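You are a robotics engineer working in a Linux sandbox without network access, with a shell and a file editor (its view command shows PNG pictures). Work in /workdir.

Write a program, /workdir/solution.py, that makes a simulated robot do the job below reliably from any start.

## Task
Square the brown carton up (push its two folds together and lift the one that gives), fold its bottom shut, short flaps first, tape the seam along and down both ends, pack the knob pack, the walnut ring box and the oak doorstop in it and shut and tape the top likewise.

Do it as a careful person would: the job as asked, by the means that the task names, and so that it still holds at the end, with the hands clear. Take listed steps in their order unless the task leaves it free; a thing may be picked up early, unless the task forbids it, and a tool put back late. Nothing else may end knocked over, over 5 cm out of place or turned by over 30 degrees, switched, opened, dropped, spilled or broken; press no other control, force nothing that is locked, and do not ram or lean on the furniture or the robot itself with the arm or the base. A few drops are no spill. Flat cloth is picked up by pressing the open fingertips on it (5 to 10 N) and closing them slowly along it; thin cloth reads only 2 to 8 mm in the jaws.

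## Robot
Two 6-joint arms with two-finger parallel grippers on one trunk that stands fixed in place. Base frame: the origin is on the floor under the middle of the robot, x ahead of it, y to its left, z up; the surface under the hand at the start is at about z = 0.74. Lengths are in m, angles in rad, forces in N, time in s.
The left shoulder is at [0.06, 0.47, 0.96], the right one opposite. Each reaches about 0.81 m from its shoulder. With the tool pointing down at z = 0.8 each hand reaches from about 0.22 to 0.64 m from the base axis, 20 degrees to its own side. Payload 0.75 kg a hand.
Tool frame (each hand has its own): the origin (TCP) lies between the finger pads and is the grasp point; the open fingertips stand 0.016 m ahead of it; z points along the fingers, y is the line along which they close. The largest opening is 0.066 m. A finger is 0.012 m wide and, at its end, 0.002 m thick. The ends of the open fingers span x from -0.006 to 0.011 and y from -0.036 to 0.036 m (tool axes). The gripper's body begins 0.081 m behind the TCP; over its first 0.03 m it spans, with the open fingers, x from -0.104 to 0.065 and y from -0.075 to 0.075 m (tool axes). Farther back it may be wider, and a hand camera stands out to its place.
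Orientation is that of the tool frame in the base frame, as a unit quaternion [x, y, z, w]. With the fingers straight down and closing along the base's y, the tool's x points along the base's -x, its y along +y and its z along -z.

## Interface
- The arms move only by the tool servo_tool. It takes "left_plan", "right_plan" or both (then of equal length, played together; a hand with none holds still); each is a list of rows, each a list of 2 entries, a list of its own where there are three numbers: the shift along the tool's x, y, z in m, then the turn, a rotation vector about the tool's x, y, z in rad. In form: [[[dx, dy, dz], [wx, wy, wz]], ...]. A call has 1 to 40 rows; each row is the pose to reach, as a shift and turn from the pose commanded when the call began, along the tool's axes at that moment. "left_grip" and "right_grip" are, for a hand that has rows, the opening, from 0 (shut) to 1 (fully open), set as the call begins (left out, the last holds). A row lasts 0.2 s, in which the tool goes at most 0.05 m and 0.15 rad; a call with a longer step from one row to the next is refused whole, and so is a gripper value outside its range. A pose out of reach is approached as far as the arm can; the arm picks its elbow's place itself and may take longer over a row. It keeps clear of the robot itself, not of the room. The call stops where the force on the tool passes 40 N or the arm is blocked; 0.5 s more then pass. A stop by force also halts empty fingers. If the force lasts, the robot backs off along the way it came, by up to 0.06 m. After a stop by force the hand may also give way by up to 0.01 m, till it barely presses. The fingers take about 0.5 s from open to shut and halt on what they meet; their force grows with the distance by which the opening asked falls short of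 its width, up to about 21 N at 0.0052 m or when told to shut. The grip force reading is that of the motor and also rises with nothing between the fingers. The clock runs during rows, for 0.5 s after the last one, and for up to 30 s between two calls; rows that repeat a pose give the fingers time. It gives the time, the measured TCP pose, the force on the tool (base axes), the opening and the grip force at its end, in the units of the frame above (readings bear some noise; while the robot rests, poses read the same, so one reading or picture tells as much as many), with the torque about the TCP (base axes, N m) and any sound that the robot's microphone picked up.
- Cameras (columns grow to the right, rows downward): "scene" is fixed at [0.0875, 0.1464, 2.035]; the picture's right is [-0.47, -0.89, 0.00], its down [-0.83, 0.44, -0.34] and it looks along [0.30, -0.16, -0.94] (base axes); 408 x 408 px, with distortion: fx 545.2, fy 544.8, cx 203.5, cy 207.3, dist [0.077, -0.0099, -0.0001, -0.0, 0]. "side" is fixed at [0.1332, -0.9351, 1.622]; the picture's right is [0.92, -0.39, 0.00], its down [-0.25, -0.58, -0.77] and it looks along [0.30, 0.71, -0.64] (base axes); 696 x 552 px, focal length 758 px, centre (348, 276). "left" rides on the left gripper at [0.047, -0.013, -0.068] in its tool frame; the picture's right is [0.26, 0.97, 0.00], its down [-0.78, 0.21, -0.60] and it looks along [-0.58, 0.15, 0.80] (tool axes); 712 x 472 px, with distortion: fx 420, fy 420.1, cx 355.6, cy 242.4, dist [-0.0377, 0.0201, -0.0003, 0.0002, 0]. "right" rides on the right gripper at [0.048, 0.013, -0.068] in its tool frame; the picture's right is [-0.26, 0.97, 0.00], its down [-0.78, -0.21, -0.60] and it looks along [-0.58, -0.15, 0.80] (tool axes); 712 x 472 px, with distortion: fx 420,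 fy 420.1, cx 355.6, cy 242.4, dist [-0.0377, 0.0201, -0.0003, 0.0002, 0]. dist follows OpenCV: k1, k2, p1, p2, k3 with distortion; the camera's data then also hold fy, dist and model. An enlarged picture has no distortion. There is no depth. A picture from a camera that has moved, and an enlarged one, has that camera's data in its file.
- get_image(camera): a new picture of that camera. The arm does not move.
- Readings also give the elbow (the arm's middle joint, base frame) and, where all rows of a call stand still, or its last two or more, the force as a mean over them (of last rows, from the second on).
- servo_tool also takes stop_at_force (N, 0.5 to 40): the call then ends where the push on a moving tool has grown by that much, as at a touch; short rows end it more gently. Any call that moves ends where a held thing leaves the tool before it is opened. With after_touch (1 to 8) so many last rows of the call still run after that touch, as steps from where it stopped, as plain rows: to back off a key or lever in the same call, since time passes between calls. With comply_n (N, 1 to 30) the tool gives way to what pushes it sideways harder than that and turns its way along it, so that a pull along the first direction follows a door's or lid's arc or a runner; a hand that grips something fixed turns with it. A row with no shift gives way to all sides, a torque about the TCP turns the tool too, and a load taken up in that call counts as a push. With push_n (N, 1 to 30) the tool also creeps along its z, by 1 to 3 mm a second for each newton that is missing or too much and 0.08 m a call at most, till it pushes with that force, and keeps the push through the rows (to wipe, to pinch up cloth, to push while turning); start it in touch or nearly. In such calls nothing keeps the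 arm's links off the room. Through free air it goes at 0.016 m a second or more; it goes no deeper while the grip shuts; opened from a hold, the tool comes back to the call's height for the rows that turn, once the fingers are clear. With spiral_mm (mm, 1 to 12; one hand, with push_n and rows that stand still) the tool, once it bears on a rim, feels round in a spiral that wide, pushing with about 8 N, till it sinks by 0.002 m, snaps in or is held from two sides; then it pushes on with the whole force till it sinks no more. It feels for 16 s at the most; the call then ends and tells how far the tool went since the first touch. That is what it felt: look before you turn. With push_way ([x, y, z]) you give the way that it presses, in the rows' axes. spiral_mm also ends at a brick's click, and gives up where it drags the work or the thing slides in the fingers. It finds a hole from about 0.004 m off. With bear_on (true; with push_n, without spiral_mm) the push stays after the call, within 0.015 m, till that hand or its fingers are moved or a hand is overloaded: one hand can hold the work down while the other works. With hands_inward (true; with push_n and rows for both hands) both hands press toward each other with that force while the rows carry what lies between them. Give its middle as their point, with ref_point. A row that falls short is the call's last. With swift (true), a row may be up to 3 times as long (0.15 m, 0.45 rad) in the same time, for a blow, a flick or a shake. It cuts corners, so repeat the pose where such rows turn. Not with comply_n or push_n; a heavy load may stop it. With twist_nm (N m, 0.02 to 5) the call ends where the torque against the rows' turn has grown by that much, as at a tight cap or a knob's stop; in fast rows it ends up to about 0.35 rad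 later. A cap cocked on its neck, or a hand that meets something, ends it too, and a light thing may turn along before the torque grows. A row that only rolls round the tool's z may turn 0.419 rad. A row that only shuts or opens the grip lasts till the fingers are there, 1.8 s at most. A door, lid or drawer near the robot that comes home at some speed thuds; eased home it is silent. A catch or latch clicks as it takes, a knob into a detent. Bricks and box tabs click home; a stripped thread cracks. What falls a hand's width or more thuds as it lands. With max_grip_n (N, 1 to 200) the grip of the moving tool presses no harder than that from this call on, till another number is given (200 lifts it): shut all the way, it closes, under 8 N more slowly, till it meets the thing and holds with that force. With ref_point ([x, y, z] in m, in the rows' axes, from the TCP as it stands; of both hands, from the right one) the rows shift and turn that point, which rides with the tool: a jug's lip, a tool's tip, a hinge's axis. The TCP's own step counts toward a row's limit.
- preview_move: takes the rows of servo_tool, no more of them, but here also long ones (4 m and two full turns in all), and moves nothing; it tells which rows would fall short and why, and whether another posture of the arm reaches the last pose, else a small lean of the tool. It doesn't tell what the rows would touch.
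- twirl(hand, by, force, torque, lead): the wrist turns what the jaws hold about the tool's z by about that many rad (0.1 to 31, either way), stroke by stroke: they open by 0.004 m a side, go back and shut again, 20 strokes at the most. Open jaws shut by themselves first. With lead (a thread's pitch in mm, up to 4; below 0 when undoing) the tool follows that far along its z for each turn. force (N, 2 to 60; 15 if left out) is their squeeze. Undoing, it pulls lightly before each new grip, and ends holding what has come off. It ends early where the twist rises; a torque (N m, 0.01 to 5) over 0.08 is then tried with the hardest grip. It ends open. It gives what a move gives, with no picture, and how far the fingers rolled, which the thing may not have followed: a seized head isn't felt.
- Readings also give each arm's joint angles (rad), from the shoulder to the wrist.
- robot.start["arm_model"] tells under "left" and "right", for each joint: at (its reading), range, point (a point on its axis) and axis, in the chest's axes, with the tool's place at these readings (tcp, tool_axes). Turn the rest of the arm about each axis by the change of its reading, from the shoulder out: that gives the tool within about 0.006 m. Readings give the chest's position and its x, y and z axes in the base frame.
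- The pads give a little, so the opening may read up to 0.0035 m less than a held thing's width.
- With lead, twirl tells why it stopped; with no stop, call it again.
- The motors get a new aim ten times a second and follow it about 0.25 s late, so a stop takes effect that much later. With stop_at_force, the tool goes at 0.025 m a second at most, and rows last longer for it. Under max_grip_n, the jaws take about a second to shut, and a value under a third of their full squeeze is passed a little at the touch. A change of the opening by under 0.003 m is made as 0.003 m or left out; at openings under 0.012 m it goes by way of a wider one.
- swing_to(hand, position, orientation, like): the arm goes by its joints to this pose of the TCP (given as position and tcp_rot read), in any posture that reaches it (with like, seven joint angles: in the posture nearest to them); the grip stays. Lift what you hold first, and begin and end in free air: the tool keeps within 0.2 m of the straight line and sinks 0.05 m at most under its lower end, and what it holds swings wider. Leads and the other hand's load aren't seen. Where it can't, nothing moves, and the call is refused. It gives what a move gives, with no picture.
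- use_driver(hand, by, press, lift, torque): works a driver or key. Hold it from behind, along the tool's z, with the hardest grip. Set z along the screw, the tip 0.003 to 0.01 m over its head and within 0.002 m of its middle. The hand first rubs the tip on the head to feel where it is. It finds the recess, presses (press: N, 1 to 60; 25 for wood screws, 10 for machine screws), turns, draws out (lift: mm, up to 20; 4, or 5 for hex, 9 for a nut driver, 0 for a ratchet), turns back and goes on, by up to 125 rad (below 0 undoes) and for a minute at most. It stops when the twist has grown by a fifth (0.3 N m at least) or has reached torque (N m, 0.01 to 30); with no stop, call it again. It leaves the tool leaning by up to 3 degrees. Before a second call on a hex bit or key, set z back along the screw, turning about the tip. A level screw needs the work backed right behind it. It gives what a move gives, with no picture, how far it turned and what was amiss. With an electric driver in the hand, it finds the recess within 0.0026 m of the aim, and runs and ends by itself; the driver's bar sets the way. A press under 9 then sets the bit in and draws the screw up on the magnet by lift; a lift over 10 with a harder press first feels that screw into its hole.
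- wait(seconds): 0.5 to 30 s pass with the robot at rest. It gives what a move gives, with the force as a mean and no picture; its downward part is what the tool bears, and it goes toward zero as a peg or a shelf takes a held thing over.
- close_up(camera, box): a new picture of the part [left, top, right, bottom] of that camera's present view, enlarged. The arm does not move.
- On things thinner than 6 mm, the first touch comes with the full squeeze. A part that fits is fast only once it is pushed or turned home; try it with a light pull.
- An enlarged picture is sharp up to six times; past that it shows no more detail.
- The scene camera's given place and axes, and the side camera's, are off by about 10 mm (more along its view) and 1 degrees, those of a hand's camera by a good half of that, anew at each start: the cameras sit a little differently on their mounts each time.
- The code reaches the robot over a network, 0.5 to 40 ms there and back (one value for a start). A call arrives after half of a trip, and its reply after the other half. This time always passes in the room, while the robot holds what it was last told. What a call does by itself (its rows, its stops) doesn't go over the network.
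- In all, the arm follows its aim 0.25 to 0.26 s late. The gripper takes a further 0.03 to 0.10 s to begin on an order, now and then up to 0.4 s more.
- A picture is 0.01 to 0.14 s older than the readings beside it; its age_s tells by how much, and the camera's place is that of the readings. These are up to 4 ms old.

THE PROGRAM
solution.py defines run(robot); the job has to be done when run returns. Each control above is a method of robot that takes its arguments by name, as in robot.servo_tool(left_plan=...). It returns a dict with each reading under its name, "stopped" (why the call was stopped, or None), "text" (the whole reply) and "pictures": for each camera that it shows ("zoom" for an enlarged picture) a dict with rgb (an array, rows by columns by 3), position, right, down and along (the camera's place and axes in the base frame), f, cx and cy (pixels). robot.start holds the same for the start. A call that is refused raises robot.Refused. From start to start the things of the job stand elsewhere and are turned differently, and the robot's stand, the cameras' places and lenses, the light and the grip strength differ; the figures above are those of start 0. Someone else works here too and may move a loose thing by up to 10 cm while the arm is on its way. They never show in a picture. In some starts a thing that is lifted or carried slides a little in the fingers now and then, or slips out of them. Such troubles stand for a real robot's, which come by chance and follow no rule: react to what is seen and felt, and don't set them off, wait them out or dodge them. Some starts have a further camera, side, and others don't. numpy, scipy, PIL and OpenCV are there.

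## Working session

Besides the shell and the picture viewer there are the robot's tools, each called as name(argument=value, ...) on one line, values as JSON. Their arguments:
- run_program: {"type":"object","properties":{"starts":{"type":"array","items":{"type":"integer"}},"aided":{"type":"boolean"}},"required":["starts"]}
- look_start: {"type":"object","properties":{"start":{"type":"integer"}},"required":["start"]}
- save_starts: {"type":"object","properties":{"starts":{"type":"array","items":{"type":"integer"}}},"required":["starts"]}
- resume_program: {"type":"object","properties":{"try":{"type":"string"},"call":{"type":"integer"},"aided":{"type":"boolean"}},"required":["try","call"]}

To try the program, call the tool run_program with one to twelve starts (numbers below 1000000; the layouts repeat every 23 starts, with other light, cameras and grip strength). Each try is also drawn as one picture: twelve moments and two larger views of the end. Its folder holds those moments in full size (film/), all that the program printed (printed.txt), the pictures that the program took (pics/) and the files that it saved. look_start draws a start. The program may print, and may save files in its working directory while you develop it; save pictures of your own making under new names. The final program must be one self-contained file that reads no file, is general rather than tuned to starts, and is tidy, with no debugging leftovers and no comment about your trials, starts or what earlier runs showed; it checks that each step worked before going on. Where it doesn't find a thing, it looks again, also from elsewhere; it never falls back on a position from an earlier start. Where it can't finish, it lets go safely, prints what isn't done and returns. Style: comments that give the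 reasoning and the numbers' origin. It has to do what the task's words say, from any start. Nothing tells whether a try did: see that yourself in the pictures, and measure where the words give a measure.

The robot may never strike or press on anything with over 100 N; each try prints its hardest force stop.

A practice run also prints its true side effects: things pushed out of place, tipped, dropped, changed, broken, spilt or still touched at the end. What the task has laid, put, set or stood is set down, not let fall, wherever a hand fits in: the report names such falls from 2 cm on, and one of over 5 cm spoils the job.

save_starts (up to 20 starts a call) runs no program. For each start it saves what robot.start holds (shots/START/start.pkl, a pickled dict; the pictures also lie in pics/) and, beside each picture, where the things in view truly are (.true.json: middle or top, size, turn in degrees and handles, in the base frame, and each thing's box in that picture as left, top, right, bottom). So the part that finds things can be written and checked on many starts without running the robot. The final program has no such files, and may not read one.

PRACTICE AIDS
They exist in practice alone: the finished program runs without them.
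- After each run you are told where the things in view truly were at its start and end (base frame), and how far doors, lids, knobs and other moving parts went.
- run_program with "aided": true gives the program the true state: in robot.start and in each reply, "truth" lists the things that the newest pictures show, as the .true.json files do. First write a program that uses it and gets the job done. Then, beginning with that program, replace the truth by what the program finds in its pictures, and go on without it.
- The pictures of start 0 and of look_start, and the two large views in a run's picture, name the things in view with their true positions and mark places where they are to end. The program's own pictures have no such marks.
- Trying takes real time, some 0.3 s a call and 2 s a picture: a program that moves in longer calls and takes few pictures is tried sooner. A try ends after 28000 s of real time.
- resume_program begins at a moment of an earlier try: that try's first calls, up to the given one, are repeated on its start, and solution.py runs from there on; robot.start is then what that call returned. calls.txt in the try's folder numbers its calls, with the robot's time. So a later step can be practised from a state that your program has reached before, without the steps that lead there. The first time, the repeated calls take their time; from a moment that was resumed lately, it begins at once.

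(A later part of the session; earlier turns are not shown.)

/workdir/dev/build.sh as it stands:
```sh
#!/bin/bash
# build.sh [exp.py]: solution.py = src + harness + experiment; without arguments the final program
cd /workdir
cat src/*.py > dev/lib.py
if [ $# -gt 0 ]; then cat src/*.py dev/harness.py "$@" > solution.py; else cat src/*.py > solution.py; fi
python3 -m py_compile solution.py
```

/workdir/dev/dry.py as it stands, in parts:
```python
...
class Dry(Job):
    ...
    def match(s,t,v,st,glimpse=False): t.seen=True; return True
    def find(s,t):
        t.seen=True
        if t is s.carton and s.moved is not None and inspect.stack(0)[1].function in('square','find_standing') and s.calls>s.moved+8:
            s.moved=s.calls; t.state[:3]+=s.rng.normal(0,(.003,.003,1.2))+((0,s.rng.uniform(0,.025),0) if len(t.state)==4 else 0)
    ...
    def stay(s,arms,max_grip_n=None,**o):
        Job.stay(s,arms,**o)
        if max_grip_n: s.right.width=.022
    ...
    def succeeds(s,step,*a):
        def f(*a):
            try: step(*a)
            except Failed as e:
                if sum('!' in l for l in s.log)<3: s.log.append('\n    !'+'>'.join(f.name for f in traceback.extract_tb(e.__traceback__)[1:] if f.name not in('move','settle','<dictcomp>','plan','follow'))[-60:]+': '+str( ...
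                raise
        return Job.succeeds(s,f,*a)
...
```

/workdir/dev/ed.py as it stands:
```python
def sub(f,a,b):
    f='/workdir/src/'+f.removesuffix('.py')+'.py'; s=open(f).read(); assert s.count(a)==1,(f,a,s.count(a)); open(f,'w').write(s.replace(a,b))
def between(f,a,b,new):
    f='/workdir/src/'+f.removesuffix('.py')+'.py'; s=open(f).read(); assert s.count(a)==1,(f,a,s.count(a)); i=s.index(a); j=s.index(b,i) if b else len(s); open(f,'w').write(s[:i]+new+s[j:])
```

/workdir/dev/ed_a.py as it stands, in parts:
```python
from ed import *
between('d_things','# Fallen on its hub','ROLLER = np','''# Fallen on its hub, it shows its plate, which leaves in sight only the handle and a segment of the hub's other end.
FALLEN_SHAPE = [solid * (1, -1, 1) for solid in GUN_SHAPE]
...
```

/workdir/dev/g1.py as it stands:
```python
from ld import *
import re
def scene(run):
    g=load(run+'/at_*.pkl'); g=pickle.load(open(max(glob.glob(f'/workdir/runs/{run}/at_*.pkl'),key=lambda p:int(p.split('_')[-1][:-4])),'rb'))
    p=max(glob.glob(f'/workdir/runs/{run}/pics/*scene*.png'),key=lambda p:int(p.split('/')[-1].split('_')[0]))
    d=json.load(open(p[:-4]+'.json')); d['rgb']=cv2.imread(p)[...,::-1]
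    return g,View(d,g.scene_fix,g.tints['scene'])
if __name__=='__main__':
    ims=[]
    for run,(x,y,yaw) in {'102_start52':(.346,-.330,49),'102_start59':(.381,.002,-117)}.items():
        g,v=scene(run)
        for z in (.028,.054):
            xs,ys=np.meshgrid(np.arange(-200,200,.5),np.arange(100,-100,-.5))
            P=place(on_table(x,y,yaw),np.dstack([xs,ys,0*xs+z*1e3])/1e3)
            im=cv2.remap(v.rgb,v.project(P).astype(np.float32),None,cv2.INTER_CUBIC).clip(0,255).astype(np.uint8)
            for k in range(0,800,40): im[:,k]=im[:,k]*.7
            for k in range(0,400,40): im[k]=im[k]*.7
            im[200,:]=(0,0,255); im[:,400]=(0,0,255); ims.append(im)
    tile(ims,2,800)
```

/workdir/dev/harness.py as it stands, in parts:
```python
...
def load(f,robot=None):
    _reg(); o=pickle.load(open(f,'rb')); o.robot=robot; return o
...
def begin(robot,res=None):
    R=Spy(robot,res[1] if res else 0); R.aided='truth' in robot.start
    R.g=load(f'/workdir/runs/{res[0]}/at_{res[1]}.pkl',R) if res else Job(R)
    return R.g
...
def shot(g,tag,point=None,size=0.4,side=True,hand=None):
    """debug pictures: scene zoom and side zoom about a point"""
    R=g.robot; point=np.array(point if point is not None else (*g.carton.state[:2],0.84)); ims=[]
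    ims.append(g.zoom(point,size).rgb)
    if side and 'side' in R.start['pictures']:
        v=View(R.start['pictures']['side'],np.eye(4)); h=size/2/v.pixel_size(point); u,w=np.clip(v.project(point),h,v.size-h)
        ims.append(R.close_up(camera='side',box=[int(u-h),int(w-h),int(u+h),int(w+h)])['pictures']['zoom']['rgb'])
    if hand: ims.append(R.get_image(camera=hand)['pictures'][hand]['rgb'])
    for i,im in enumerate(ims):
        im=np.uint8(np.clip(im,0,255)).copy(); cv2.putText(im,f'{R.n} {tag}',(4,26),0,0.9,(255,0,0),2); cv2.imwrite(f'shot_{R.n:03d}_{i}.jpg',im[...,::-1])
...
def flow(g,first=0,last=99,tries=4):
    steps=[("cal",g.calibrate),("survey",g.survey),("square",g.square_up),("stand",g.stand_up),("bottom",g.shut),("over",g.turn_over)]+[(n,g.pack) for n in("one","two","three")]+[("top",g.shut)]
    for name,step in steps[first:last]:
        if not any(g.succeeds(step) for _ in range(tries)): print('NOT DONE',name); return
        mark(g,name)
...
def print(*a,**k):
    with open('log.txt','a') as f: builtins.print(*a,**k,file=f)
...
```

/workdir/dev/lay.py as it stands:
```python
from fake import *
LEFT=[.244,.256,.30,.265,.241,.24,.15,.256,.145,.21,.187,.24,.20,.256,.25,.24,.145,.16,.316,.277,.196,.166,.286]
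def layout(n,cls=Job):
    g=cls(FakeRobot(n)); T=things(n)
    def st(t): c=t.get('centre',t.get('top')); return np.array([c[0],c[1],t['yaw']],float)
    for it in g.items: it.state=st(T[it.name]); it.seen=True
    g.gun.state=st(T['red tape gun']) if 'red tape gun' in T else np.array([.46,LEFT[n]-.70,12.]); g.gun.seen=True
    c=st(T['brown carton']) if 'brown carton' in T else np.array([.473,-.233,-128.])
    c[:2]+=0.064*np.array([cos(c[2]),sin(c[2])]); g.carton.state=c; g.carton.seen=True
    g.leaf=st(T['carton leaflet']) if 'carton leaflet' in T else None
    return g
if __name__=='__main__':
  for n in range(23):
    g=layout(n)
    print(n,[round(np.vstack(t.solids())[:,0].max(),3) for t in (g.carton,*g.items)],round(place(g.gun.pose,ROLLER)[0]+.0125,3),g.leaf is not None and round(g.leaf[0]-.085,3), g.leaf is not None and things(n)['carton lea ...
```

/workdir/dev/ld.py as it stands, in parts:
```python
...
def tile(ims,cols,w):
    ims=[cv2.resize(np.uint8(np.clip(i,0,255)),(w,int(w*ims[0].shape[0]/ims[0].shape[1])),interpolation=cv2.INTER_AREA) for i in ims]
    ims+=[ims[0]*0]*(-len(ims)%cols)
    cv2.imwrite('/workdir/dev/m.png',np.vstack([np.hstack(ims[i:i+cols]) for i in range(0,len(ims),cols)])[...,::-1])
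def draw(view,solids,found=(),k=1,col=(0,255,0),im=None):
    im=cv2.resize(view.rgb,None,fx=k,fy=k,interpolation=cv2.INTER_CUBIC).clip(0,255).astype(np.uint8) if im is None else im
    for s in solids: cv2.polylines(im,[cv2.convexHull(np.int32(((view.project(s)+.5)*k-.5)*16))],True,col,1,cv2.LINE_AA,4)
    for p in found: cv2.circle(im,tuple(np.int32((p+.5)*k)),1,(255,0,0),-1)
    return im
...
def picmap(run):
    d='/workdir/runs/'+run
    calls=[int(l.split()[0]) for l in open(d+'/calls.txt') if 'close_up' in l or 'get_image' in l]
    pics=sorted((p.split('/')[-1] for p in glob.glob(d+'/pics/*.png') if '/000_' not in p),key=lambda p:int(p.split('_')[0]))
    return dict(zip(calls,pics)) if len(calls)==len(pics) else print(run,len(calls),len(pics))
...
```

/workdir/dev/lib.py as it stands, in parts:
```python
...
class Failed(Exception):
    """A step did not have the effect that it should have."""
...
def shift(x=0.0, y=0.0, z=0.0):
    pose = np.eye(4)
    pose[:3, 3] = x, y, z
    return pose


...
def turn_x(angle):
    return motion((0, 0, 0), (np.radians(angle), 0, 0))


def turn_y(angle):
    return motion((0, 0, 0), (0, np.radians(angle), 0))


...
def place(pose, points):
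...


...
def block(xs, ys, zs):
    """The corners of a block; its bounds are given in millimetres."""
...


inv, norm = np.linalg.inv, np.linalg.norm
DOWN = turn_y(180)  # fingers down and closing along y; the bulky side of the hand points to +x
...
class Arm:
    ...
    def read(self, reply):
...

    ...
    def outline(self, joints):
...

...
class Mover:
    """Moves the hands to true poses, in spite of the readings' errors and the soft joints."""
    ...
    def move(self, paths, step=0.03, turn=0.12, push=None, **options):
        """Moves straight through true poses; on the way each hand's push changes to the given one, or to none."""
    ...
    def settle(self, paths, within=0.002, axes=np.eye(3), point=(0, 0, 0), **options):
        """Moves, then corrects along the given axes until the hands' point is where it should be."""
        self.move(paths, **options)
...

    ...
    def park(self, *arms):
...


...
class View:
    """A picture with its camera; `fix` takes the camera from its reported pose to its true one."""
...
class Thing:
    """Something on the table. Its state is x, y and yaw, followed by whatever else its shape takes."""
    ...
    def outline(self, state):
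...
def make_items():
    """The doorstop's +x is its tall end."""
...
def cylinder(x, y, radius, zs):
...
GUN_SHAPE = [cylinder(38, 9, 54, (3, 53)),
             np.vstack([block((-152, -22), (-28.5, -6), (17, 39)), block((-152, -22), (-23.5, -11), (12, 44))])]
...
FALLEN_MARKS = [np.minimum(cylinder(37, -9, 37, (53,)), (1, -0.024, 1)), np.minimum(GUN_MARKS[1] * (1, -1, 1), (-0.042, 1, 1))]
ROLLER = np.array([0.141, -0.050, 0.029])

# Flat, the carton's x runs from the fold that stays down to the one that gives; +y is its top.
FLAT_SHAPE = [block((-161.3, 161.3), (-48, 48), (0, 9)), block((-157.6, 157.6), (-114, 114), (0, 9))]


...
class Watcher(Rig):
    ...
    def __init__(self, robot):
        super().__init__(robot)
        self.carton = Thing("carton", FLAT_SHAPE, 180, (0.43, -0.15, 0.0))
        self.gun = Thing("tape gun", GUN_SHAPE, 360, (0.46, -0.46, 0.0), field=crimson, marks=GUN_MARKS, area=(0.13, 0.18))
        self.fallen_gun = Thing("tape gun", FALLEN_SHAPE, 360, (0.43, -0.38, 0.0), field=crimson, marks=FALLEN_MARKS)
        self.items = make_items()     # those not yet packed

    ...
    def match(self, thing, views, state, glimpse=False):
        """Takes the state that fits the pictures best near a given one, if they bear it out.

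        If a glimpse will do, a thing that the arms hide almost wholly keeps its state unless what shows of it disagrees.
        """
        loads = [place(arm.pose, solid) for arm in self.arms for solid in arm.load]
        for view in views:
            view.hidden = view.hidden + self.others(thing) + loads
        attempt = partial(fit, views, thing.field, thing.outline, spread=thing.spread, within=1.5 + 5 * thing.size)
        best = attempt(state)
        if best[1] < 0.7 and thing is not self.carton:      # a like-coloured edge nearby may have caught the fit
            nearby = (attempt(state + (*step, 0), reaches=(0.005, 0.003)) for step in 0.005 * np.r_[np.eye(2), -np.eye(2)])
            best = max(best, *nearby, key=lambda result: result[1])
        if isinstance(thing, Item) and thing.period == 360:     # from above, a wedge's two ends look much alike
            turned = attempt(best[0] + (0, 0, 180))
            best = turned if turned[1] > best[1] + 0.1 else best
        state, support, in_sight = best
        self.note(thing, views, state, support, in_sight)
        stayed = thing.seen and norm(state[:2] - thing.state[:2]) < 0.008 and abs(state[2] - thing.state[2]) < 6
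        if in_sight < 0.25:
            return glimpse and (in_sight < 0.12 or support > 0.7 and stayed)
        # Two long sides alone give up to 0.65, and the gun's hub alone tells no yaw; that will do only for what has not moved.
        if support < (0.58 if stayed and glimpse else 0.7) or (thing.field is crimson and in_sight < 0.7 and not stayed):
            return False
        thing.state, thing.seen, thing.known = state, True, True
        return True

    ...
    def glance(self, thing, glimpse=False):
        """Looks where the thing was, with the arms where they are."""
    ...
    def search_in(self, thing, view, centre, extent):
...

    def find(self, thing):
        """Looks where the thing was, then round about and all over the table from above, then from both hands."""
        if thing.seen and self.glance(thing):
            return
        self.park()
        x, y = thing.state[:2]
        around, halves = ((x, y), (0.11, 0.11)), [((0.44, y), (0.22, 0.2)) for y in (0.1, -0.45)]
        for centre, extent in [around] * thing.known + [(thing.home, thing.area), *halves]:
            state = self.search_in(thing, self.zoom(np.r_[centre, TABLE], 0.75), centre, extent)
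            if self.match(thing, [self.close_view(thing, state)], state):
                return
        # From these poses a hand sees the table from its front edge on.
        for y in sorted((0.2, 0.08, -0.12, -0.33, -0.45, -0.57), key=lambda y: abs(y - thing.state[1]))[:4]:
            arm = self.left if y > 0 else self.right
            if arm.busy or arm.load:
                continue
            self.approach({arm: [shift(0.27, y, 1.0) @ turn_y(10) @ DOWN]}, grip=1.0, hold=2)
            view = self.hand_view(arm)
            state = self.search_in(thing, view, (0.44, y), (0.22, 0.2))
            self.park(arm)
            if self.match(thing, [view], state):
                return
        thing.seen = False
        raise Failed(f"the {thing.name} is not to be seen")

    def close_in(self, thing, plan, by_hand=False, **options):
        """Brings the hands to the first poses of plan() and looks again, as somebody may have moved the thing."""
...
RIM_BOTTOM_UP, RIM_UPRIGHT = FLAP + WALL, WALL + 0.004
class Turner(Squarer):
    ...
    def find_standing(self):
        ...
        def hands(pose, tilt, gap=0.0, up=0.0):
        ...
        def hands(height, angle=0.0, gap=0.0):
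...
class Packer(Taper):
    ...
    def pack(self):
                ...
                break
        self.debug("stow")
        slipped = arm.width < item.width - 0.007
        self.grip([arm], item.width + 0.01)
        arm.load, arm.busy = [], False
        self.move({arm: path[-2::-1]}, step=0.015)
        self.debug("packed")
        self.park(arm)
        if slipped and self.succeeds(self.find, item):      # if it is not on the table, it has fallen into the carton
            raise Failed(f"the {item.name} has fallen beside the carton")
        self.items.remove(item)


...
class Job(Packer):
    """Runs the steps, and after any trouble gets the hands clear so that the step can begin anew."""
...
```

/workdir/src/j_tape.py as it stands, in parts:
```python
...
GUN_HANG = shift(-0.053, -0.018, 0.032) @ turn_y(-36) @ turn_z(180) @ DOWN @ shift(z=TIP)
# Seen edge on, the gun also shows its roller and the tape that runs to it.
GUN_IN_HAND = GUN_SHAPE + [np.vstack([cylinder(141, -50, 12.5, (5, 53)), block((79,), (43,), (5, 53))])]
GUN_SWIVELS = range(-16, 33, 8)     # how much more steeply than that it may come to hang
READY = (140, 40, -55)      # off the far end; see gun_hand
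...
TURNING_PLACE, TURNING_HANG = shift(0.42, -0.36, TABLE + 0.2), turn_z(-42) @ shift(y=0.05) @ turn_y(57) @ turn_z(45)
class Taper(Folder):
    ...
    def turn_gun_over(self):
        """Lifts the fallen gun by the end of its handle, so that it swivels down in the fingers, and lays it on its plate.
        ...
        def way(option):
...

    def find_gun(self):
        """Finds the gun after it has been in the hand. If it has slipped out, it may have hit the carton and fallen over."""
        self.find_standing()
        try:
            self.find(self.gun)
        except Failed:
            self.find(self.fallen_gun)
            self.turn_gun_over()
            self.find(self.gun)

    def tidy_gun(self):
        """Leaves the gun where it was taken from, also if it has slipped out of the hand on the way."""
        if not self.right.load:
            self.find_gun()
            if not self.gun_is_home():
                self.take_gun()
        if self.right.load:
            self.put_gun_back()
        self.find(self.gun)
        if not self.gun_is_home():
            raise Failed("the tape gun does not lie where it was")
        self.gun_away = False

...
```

```bash
cd /workdir/dev; cat > ed_e.py <<'E'
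from ed import *
sub('j_tape','''# Seen edge on, the gun also shows its roller and the tape that runs to it.
GUN_IN_HAND = GUN_SHAPE + [np.vstack([cylinder(141, -50, 12.5, (5, 53)), block((79,), (43,), (5, 53))])]
''','')
sub('d_things','''ROLLER = np.array([0.141, -0.050, 0.029])
''','''ROLLER = np.array([0.141, -0.050, 0.029])
# Seen edge on, the gun also shows its roller and the tape that runs to it. It can come to stand so, on roll and handle.
WHOLE_GUN = GUN_SHAPE + [np.vstack([cylinder(141, -50, 12.5, (5, 53)), block((79,), (43,), (5, 53))])]
STANDING_GUN = [place(shift(z=0.049) @ turn_y(-21) @ turn_x(-90) @ shift(z=-0.029), solid) for solid in WHOLE_GUN]
''')
s=open('/workdir/src/j_tape.py').read().replace('GUN_IN_HAND','WHOLE_GUN'); open('/workdir/src/j_tape.py','w').write(s)
sub('e_look','''        self.items = make_items()''','''        self.standing_gun = Thing("tape gun", STANDING_GUN, 360, (0.43, -0.38, 0.0), field=reddish)
        self.items = make_items()''')
sub('e_look','''    def find(self, thing):
        """Looks where the thing was, then round about and all over the table from above, then from both hands."""
        if thing.seen and self.glance(thing):
            return
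''','''    def find(self, thing):
        if not self.look_for(thing):
            raise Failed(f"the {thing.name} is not to be seen")

    def look_for(self, thing):
        """Looks where the thing was, then round about and all over the table from above, then from both hands."""
        if thing.seen and self.glance(thing):
            return True
''')
sub('e_look','''state)], state):
                return
''','''state)], state):
                return True
''')
sub('e_look','''[view], state):
                return
        thing.seen = False
        raise Failed(f"the {thing.name} is not to be seen")
''','''[view], state):
                return True
        thing.seen = False
        return False
''')
sub('k_pack','self.succeeds(self.find, item)','self.look_for(item)')
between('j_tape','    def find_gun','    def tidy_gun','''    def topple_gun(self):
        """Pushes the standing gun over by the top of its roll: onto its plate, unless there is more room on the other side."""
        def hand(across, up=0.0):
            pose = self.standing_gun.pose
            side = 1 if place(inv(pose), TURNING_PLACE[:3, 3])[1] < 0.08 else -1
            return shift(*place(pose, (0.035, side * across, 0.088 + up))) @ DOWN

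        arm = self.right
        self.close_in(self.standing_gun, lambda: {arm: [hand(0.06, 0.1), hand(0.06), hand(-0.03)]}, grip=0.0)
        self.settle({arm: hand(0.06)}, 0.005)
        self.move({arm: [hand(-0.03), hand(-0.03, 0.1)]}, step=0.01)
        self.standing_gun.seen = False
        self.park(arm)

    def find_gun(self):
        """Finds the gun after it has been in the hand. If it has slipped out, it may have hit the carton and fallen any way."""
        self.find_standing()
        for _ in range(3):
            if self.look_for(self.gun):
                return
            if self.look_for(self.fallen_gun):
                self.turn_gun_over()
            else:
                self.find(self.standing_gun)
                self.topple_gun()
        self.find(self.gun)

''')
E
PYTHONPATH=. python3 ed_e.py; sed -i 's/GUN_IN_HAND/WHOLE_GUN/g' t1[0-3].py dry.py harness.py; cd ..; dev/build.sh; cd dev; cat > g3.py <<'E'
from g1 import *
def zoomv(run,g):
    n=max(int(l.split()[0]) for l in open(f'/workdir/runs/{run}/log.txt') if ' after ' in l)
    k=min(int(p.split('shot_')[1][:3]) for p in glob.glob(f'/workdir/runs/{run}/shot_*_0.jpg') if int(p.split('shot_')[1][:3])>n)
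    p=f'/workdir/runs/{run}/pics/'+picmap(run)[k]; d=json.load(open(p[:-4]+'.json')); d['rgb']=cv2.imread(p)[...,::-1]
    return View(d,g.scene_fix,g.tints['scene'])
ims=[]
for run in ('102_start45','102_start58','103_start52','104_start49','104_start57','104_start58','103_start58','104_start54'):
    if run<'103': g,v=scene(run)
    else: g=pickle.load(open(max(glob.glob(f'/workdir/runs/{run}/at_*.pkl'),key=lambda p:int(p.split('_')[-1][:-4])),'rb')); v=zoomv(run,g)
    w=Job.__new__(Job); w.__dict__.update(g.__dict__); w.carton.seen=False
    for it in w.items: it.seen=False
    w.right.load=[]; w.gun.seen=False
    t=Thing("tape gun", STANDING_GUN, 360, (0.43, -0.38, 0.0), field=reddish)
    w.note=lambda t,vs,st,su,ins:(print(run,st,'%.2f %.2f'%(su,ins)),ims.append(draw(v,t.outline(st))))
    st=w.search_in(t,v,*((t.home,t.area) if run!='102_start58' else ((.44,.1),(.22,.2)))); w.match(t,[v],st)
tile(ims,4,420)
E
python3 g3.py
```

```text
102_start45 [ 0.61  -0.274 98.081] 0.76 1.00
102_start58 [   0.353    0.127 -169.425] 0.59 1.00
103_start52 [ 0.422 -0.464  9.499] 0.65 1.00
104_start49 [  0.405  -0.453 118.875] 0.73 1.00
104_start57 [  0.446  -0.439 168.139] 0.72 1.00
104_start58 [ 0.52  -0.371 51.63 ] 0.21 1.00
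103_start58 [  0.446  -0.558 102.309] 0.59 0.81Traceback (most recent call last):
  File "/workdir/dev/g3.py", line 10, in <module>
    else: g=pickle.load(open(max(glob.glob(f'/workdir/runs/{run}/at_*.pkl'),key=lambda p:int(p.split('_')[-1][:-4])),'rb')); v=zoomv(run,g)
                                                                                                                               ~~~~~^^^^^^^
  File "/workdir/dev/g3.py", line 3, in zoomv
    n=max(int(l.split()[0]) for l in open(f'/workdir/runs/{run}/log.txt') if ' after ' in l)
  File "/workdir/dev/g3.py", line 3, in <genexpr>
    n=max(int(l.split()[0]) for l in open(f'/workdir/runs/{run}/log.txt') if ' after ' in l)
          ~~~^^^^^^^^^^^^^^
ValueError: invalid literal for int() with base 10: 'Trouble:'
```

View /workdir/dev/m.png

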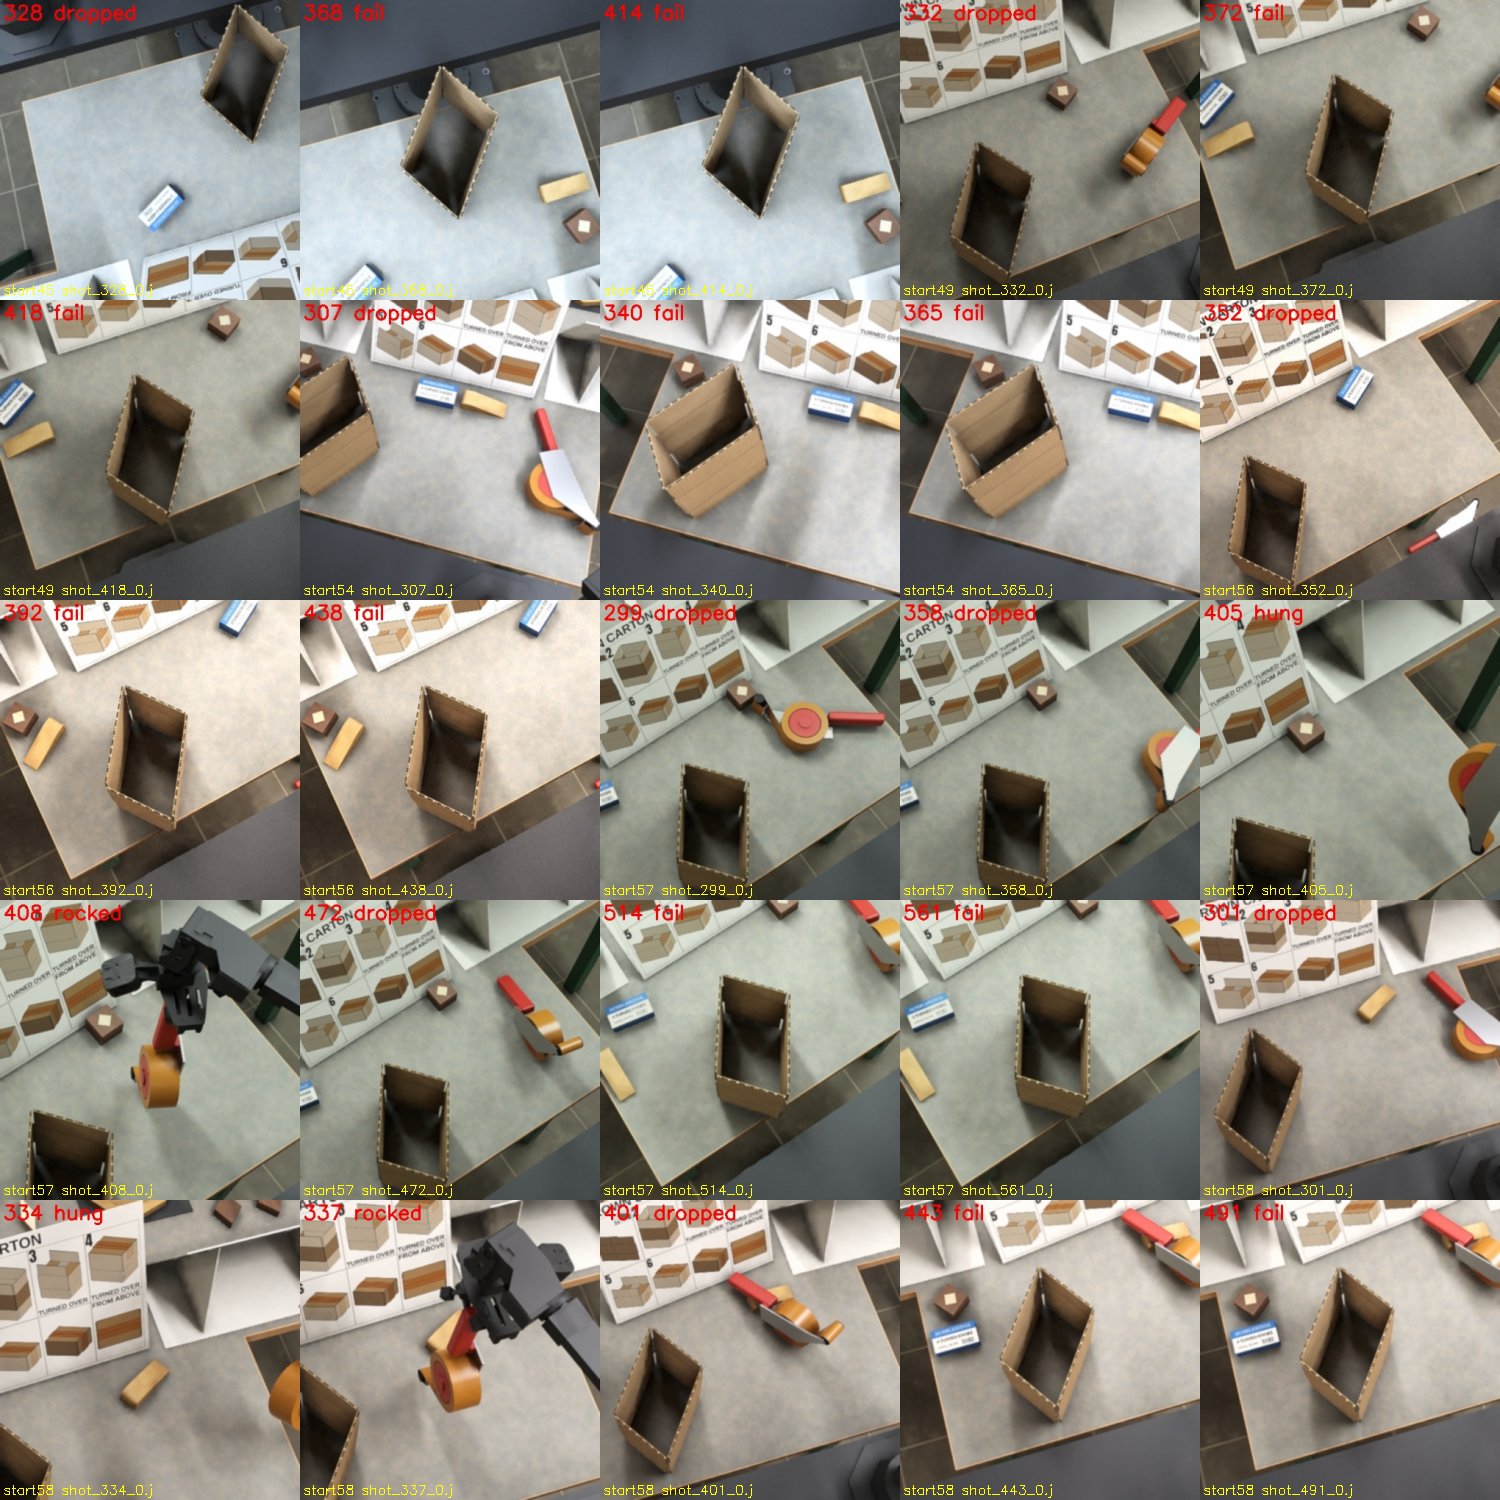

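```bash
cd /workdir/dev; cat > ed_f.py <<'E'
from ed import *
sub('e_look','''        # Two long sides alone give up to 0.65, and the gun's hub alone tells no yaw; that will do only for what has not moved.
        if support < (0.58 if stayed and glimpse else 0.7) or (thing.field is crimson and in_sight < 0.7 and not stayed):
''','''        # Two long sides alone give up to 0.65, and the gun's hub alone tells no yaw; that will do only for what has
        # not moved. The standing gun hides part of its outline behind its plate.
        needed = 0.56 if stayed and glimpse or thing is self.standing_gun else 0.7
        if support < needed or (thing.field is crimson and in_sight < 0.7 and not stayed):
''')
sub('e_look','0.56 if stayed','0.58 if stayed')
E
PYTHONPATH=. python3 ed_f.py; sed -i 's/h=size\/2\/v.pixel_size(point); u,w/h=min(size\/2\/v.pixel_size(point),270); u,w/' harness.py
cat > fulldrop.py <<'E'
def gun_truth(g,tag):
    R=g.robot; u=R.T.get('red tape gun')
    if u: print(R.n,tag,'GUN',np.int32(np.array(u['centre'])*1e3),'yaw',u['yaw'],'tilt',u.get('tilt'),'age',R.n-u['n'])
def told(name):
    f=getattr(Job,name)
    def w(s): f(s); gun_truth(s,name); shot(s,name,(.43,-.35,.77),0.7,side=False)
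    setattr(Job,name,w)
told('turn_gun_over'); told('topple_gun')
_sw=Mover.swing; DROP=[0]
def _dsw(s,postures,**k):
    _sw(s,postures,**k)
    if getattr(s,'rim',0)==RIM_UPRIGHT and s.right.load and s.right in postures and sys._getframe(1).f_code.co_name=='swing_gun' and not s.taped:
        DROP[0]+=1
        if DROP[0]==4+int(s.robot.start['left_position'][0]*1e4)%2:
            gun_truth(s,'before'); s.stay([s.right],grip=1.0,hold=5); s.stay([s.right],grip=0.0,hold=3); gun_truth(s,'after')
Mover.swing=_dsw
@guarded
def run(robot):
    flow(begin(robot),tries=4)
E
cd ..; dev/build.sh dev/fulldrop.py; cp -r src dev/src_105; cd dev; OMP_NUM_THREADS=1 timeout 550 python3 dry.py 0 99 | cut -c1-150 | tail -24
```

```text
Traceback (most recent call last):
  File "/workdir/dev/dry.py", line 96, in <module>
    Pool(2).map(simulate,[(n,s,last) for s in seeds for n in ns],1)
                                              ^^^^^
TypeError: 'int' object is not iterable
```

```bash
cd /workdir; ls; ls runs | tail -5; cd dev; OMP_NUM_THREADS=1 timeout 500 python3 dry.py [0] 99 2>&1 | tail -30
```

```text
__pycache__
dev
pics
runs
shots
solution.py
src
start0
104_start49
104_start54
104_start56
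104_start57
104_start58
0 0 20s ko||||k|o|w||
1 0 33s ow||||o|kk|w||
2 0 25s wko||||k|o|w||
3 0 15s kow||||k|o|w||
4 0 11s wk||||k|o|w||
6 0 17s wko||||k|o|w||
5 0 34s oww||||o|kk|w||
7 0 17s kwo||||o|k|w||
8 0 13s ok||||k|o|w||
9 0 18s wk||||k|oo|w||
10 0 15s wook||||k|o|w||
11 0 16s wo||||o|kk|w||
12 0 19s ok||||o|kk|w||
13 0 17s owk||||k|o|w||
14 0 15s wo||||o|kk|w||
16 0 10s kwo||||k|o|w||
17 0 11s owkk||||k|o|w||
15 0 24s wo||||o|kk|ww||
19 0 9s ko||||o|k|w||
18 0 16s wko||||o|k|w||
20 0 17s wkk||||k|oo|w||
21 0 13s kwo||||k|o|w||
22 0 10s ok||||k|o|w||
```

```bash
cd /workdir; cat dev/fulldrop.py; cat dev/build.sh; cat dev/lg.sh; wc solution.py; python3 -c "import ast;ast.parse(open('solution.py').read())"
```

```text
def gun_truth(g,tag):
    R=g.robot; u=R.T.get('red tape gun')
    if u: print(R.n,tag,'GUN',np.int32(np.array(u['centre'])*1e3),'yaw',u['yaw'],'tilt',u.get('tilt'),'age',R.n-u['n'])
def told(name):
    f=getattr(Job,name)
    def w(s): f(s); gun_truth(s,name); shot(s,name,(.43,-.35,.77),0.7,side=False)
    setattr(Job,name,w)
told('turn_gun_over'); told('topple_gun')
_sw=Mover.swing; DROP=[0]
def _dsw(s,postures,**k):
    _sw(s,postures,**k)
    if getattr(s,'rim',0)==RIM_UPRIGHT and s.right.load and s.right in postures and sys._getframe(1).f_code.co_name=='swing_gun' and not s.taped:
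        DROP[0]+=1
        if DROP[0]==4+int(s.robot.start['left_position'][0]*1e4)%2:
            gun_truth(s,'before'); s.stay([s.right],grip=1.0,hold=5); s.stay([s.right],grip=0.0,hold=3); gun_truth(s,'after')
Mover.swing=_dsw
@guarded
def run(robot):
    flow(begin(robot),tries=4)
#!/bin/bash
# build.sh [exp.py]: solution.py = src + harness + experiment; without arguments the final program
cd /workdir
cat src/*.py > dev/lib.py
if [ $# -gt 0 ]; then cat src/*.py dev/harness.py "$@" > solution.py; else cat src/*.py > solution.py; fi
python3 -m py_compile solution.py
#!/bin/bash
# lg.sh n [pattern]: key lines of the logs of the last n runs
cd /workdir/runs; for d in $(ls | sort -n | tail -${1:-1}); do echo "## $d $(grep '^==' $d/log.txt | tr -d '=' | tr '\n' ' ')"; grep -E "${2:-FAIL|STOP|SOUND|NOT DONE|tape |Error|line }" $d/log.txt | cut -c1-150 | head -${3:-14}; done
  2379  14715 127985 solution.py
```

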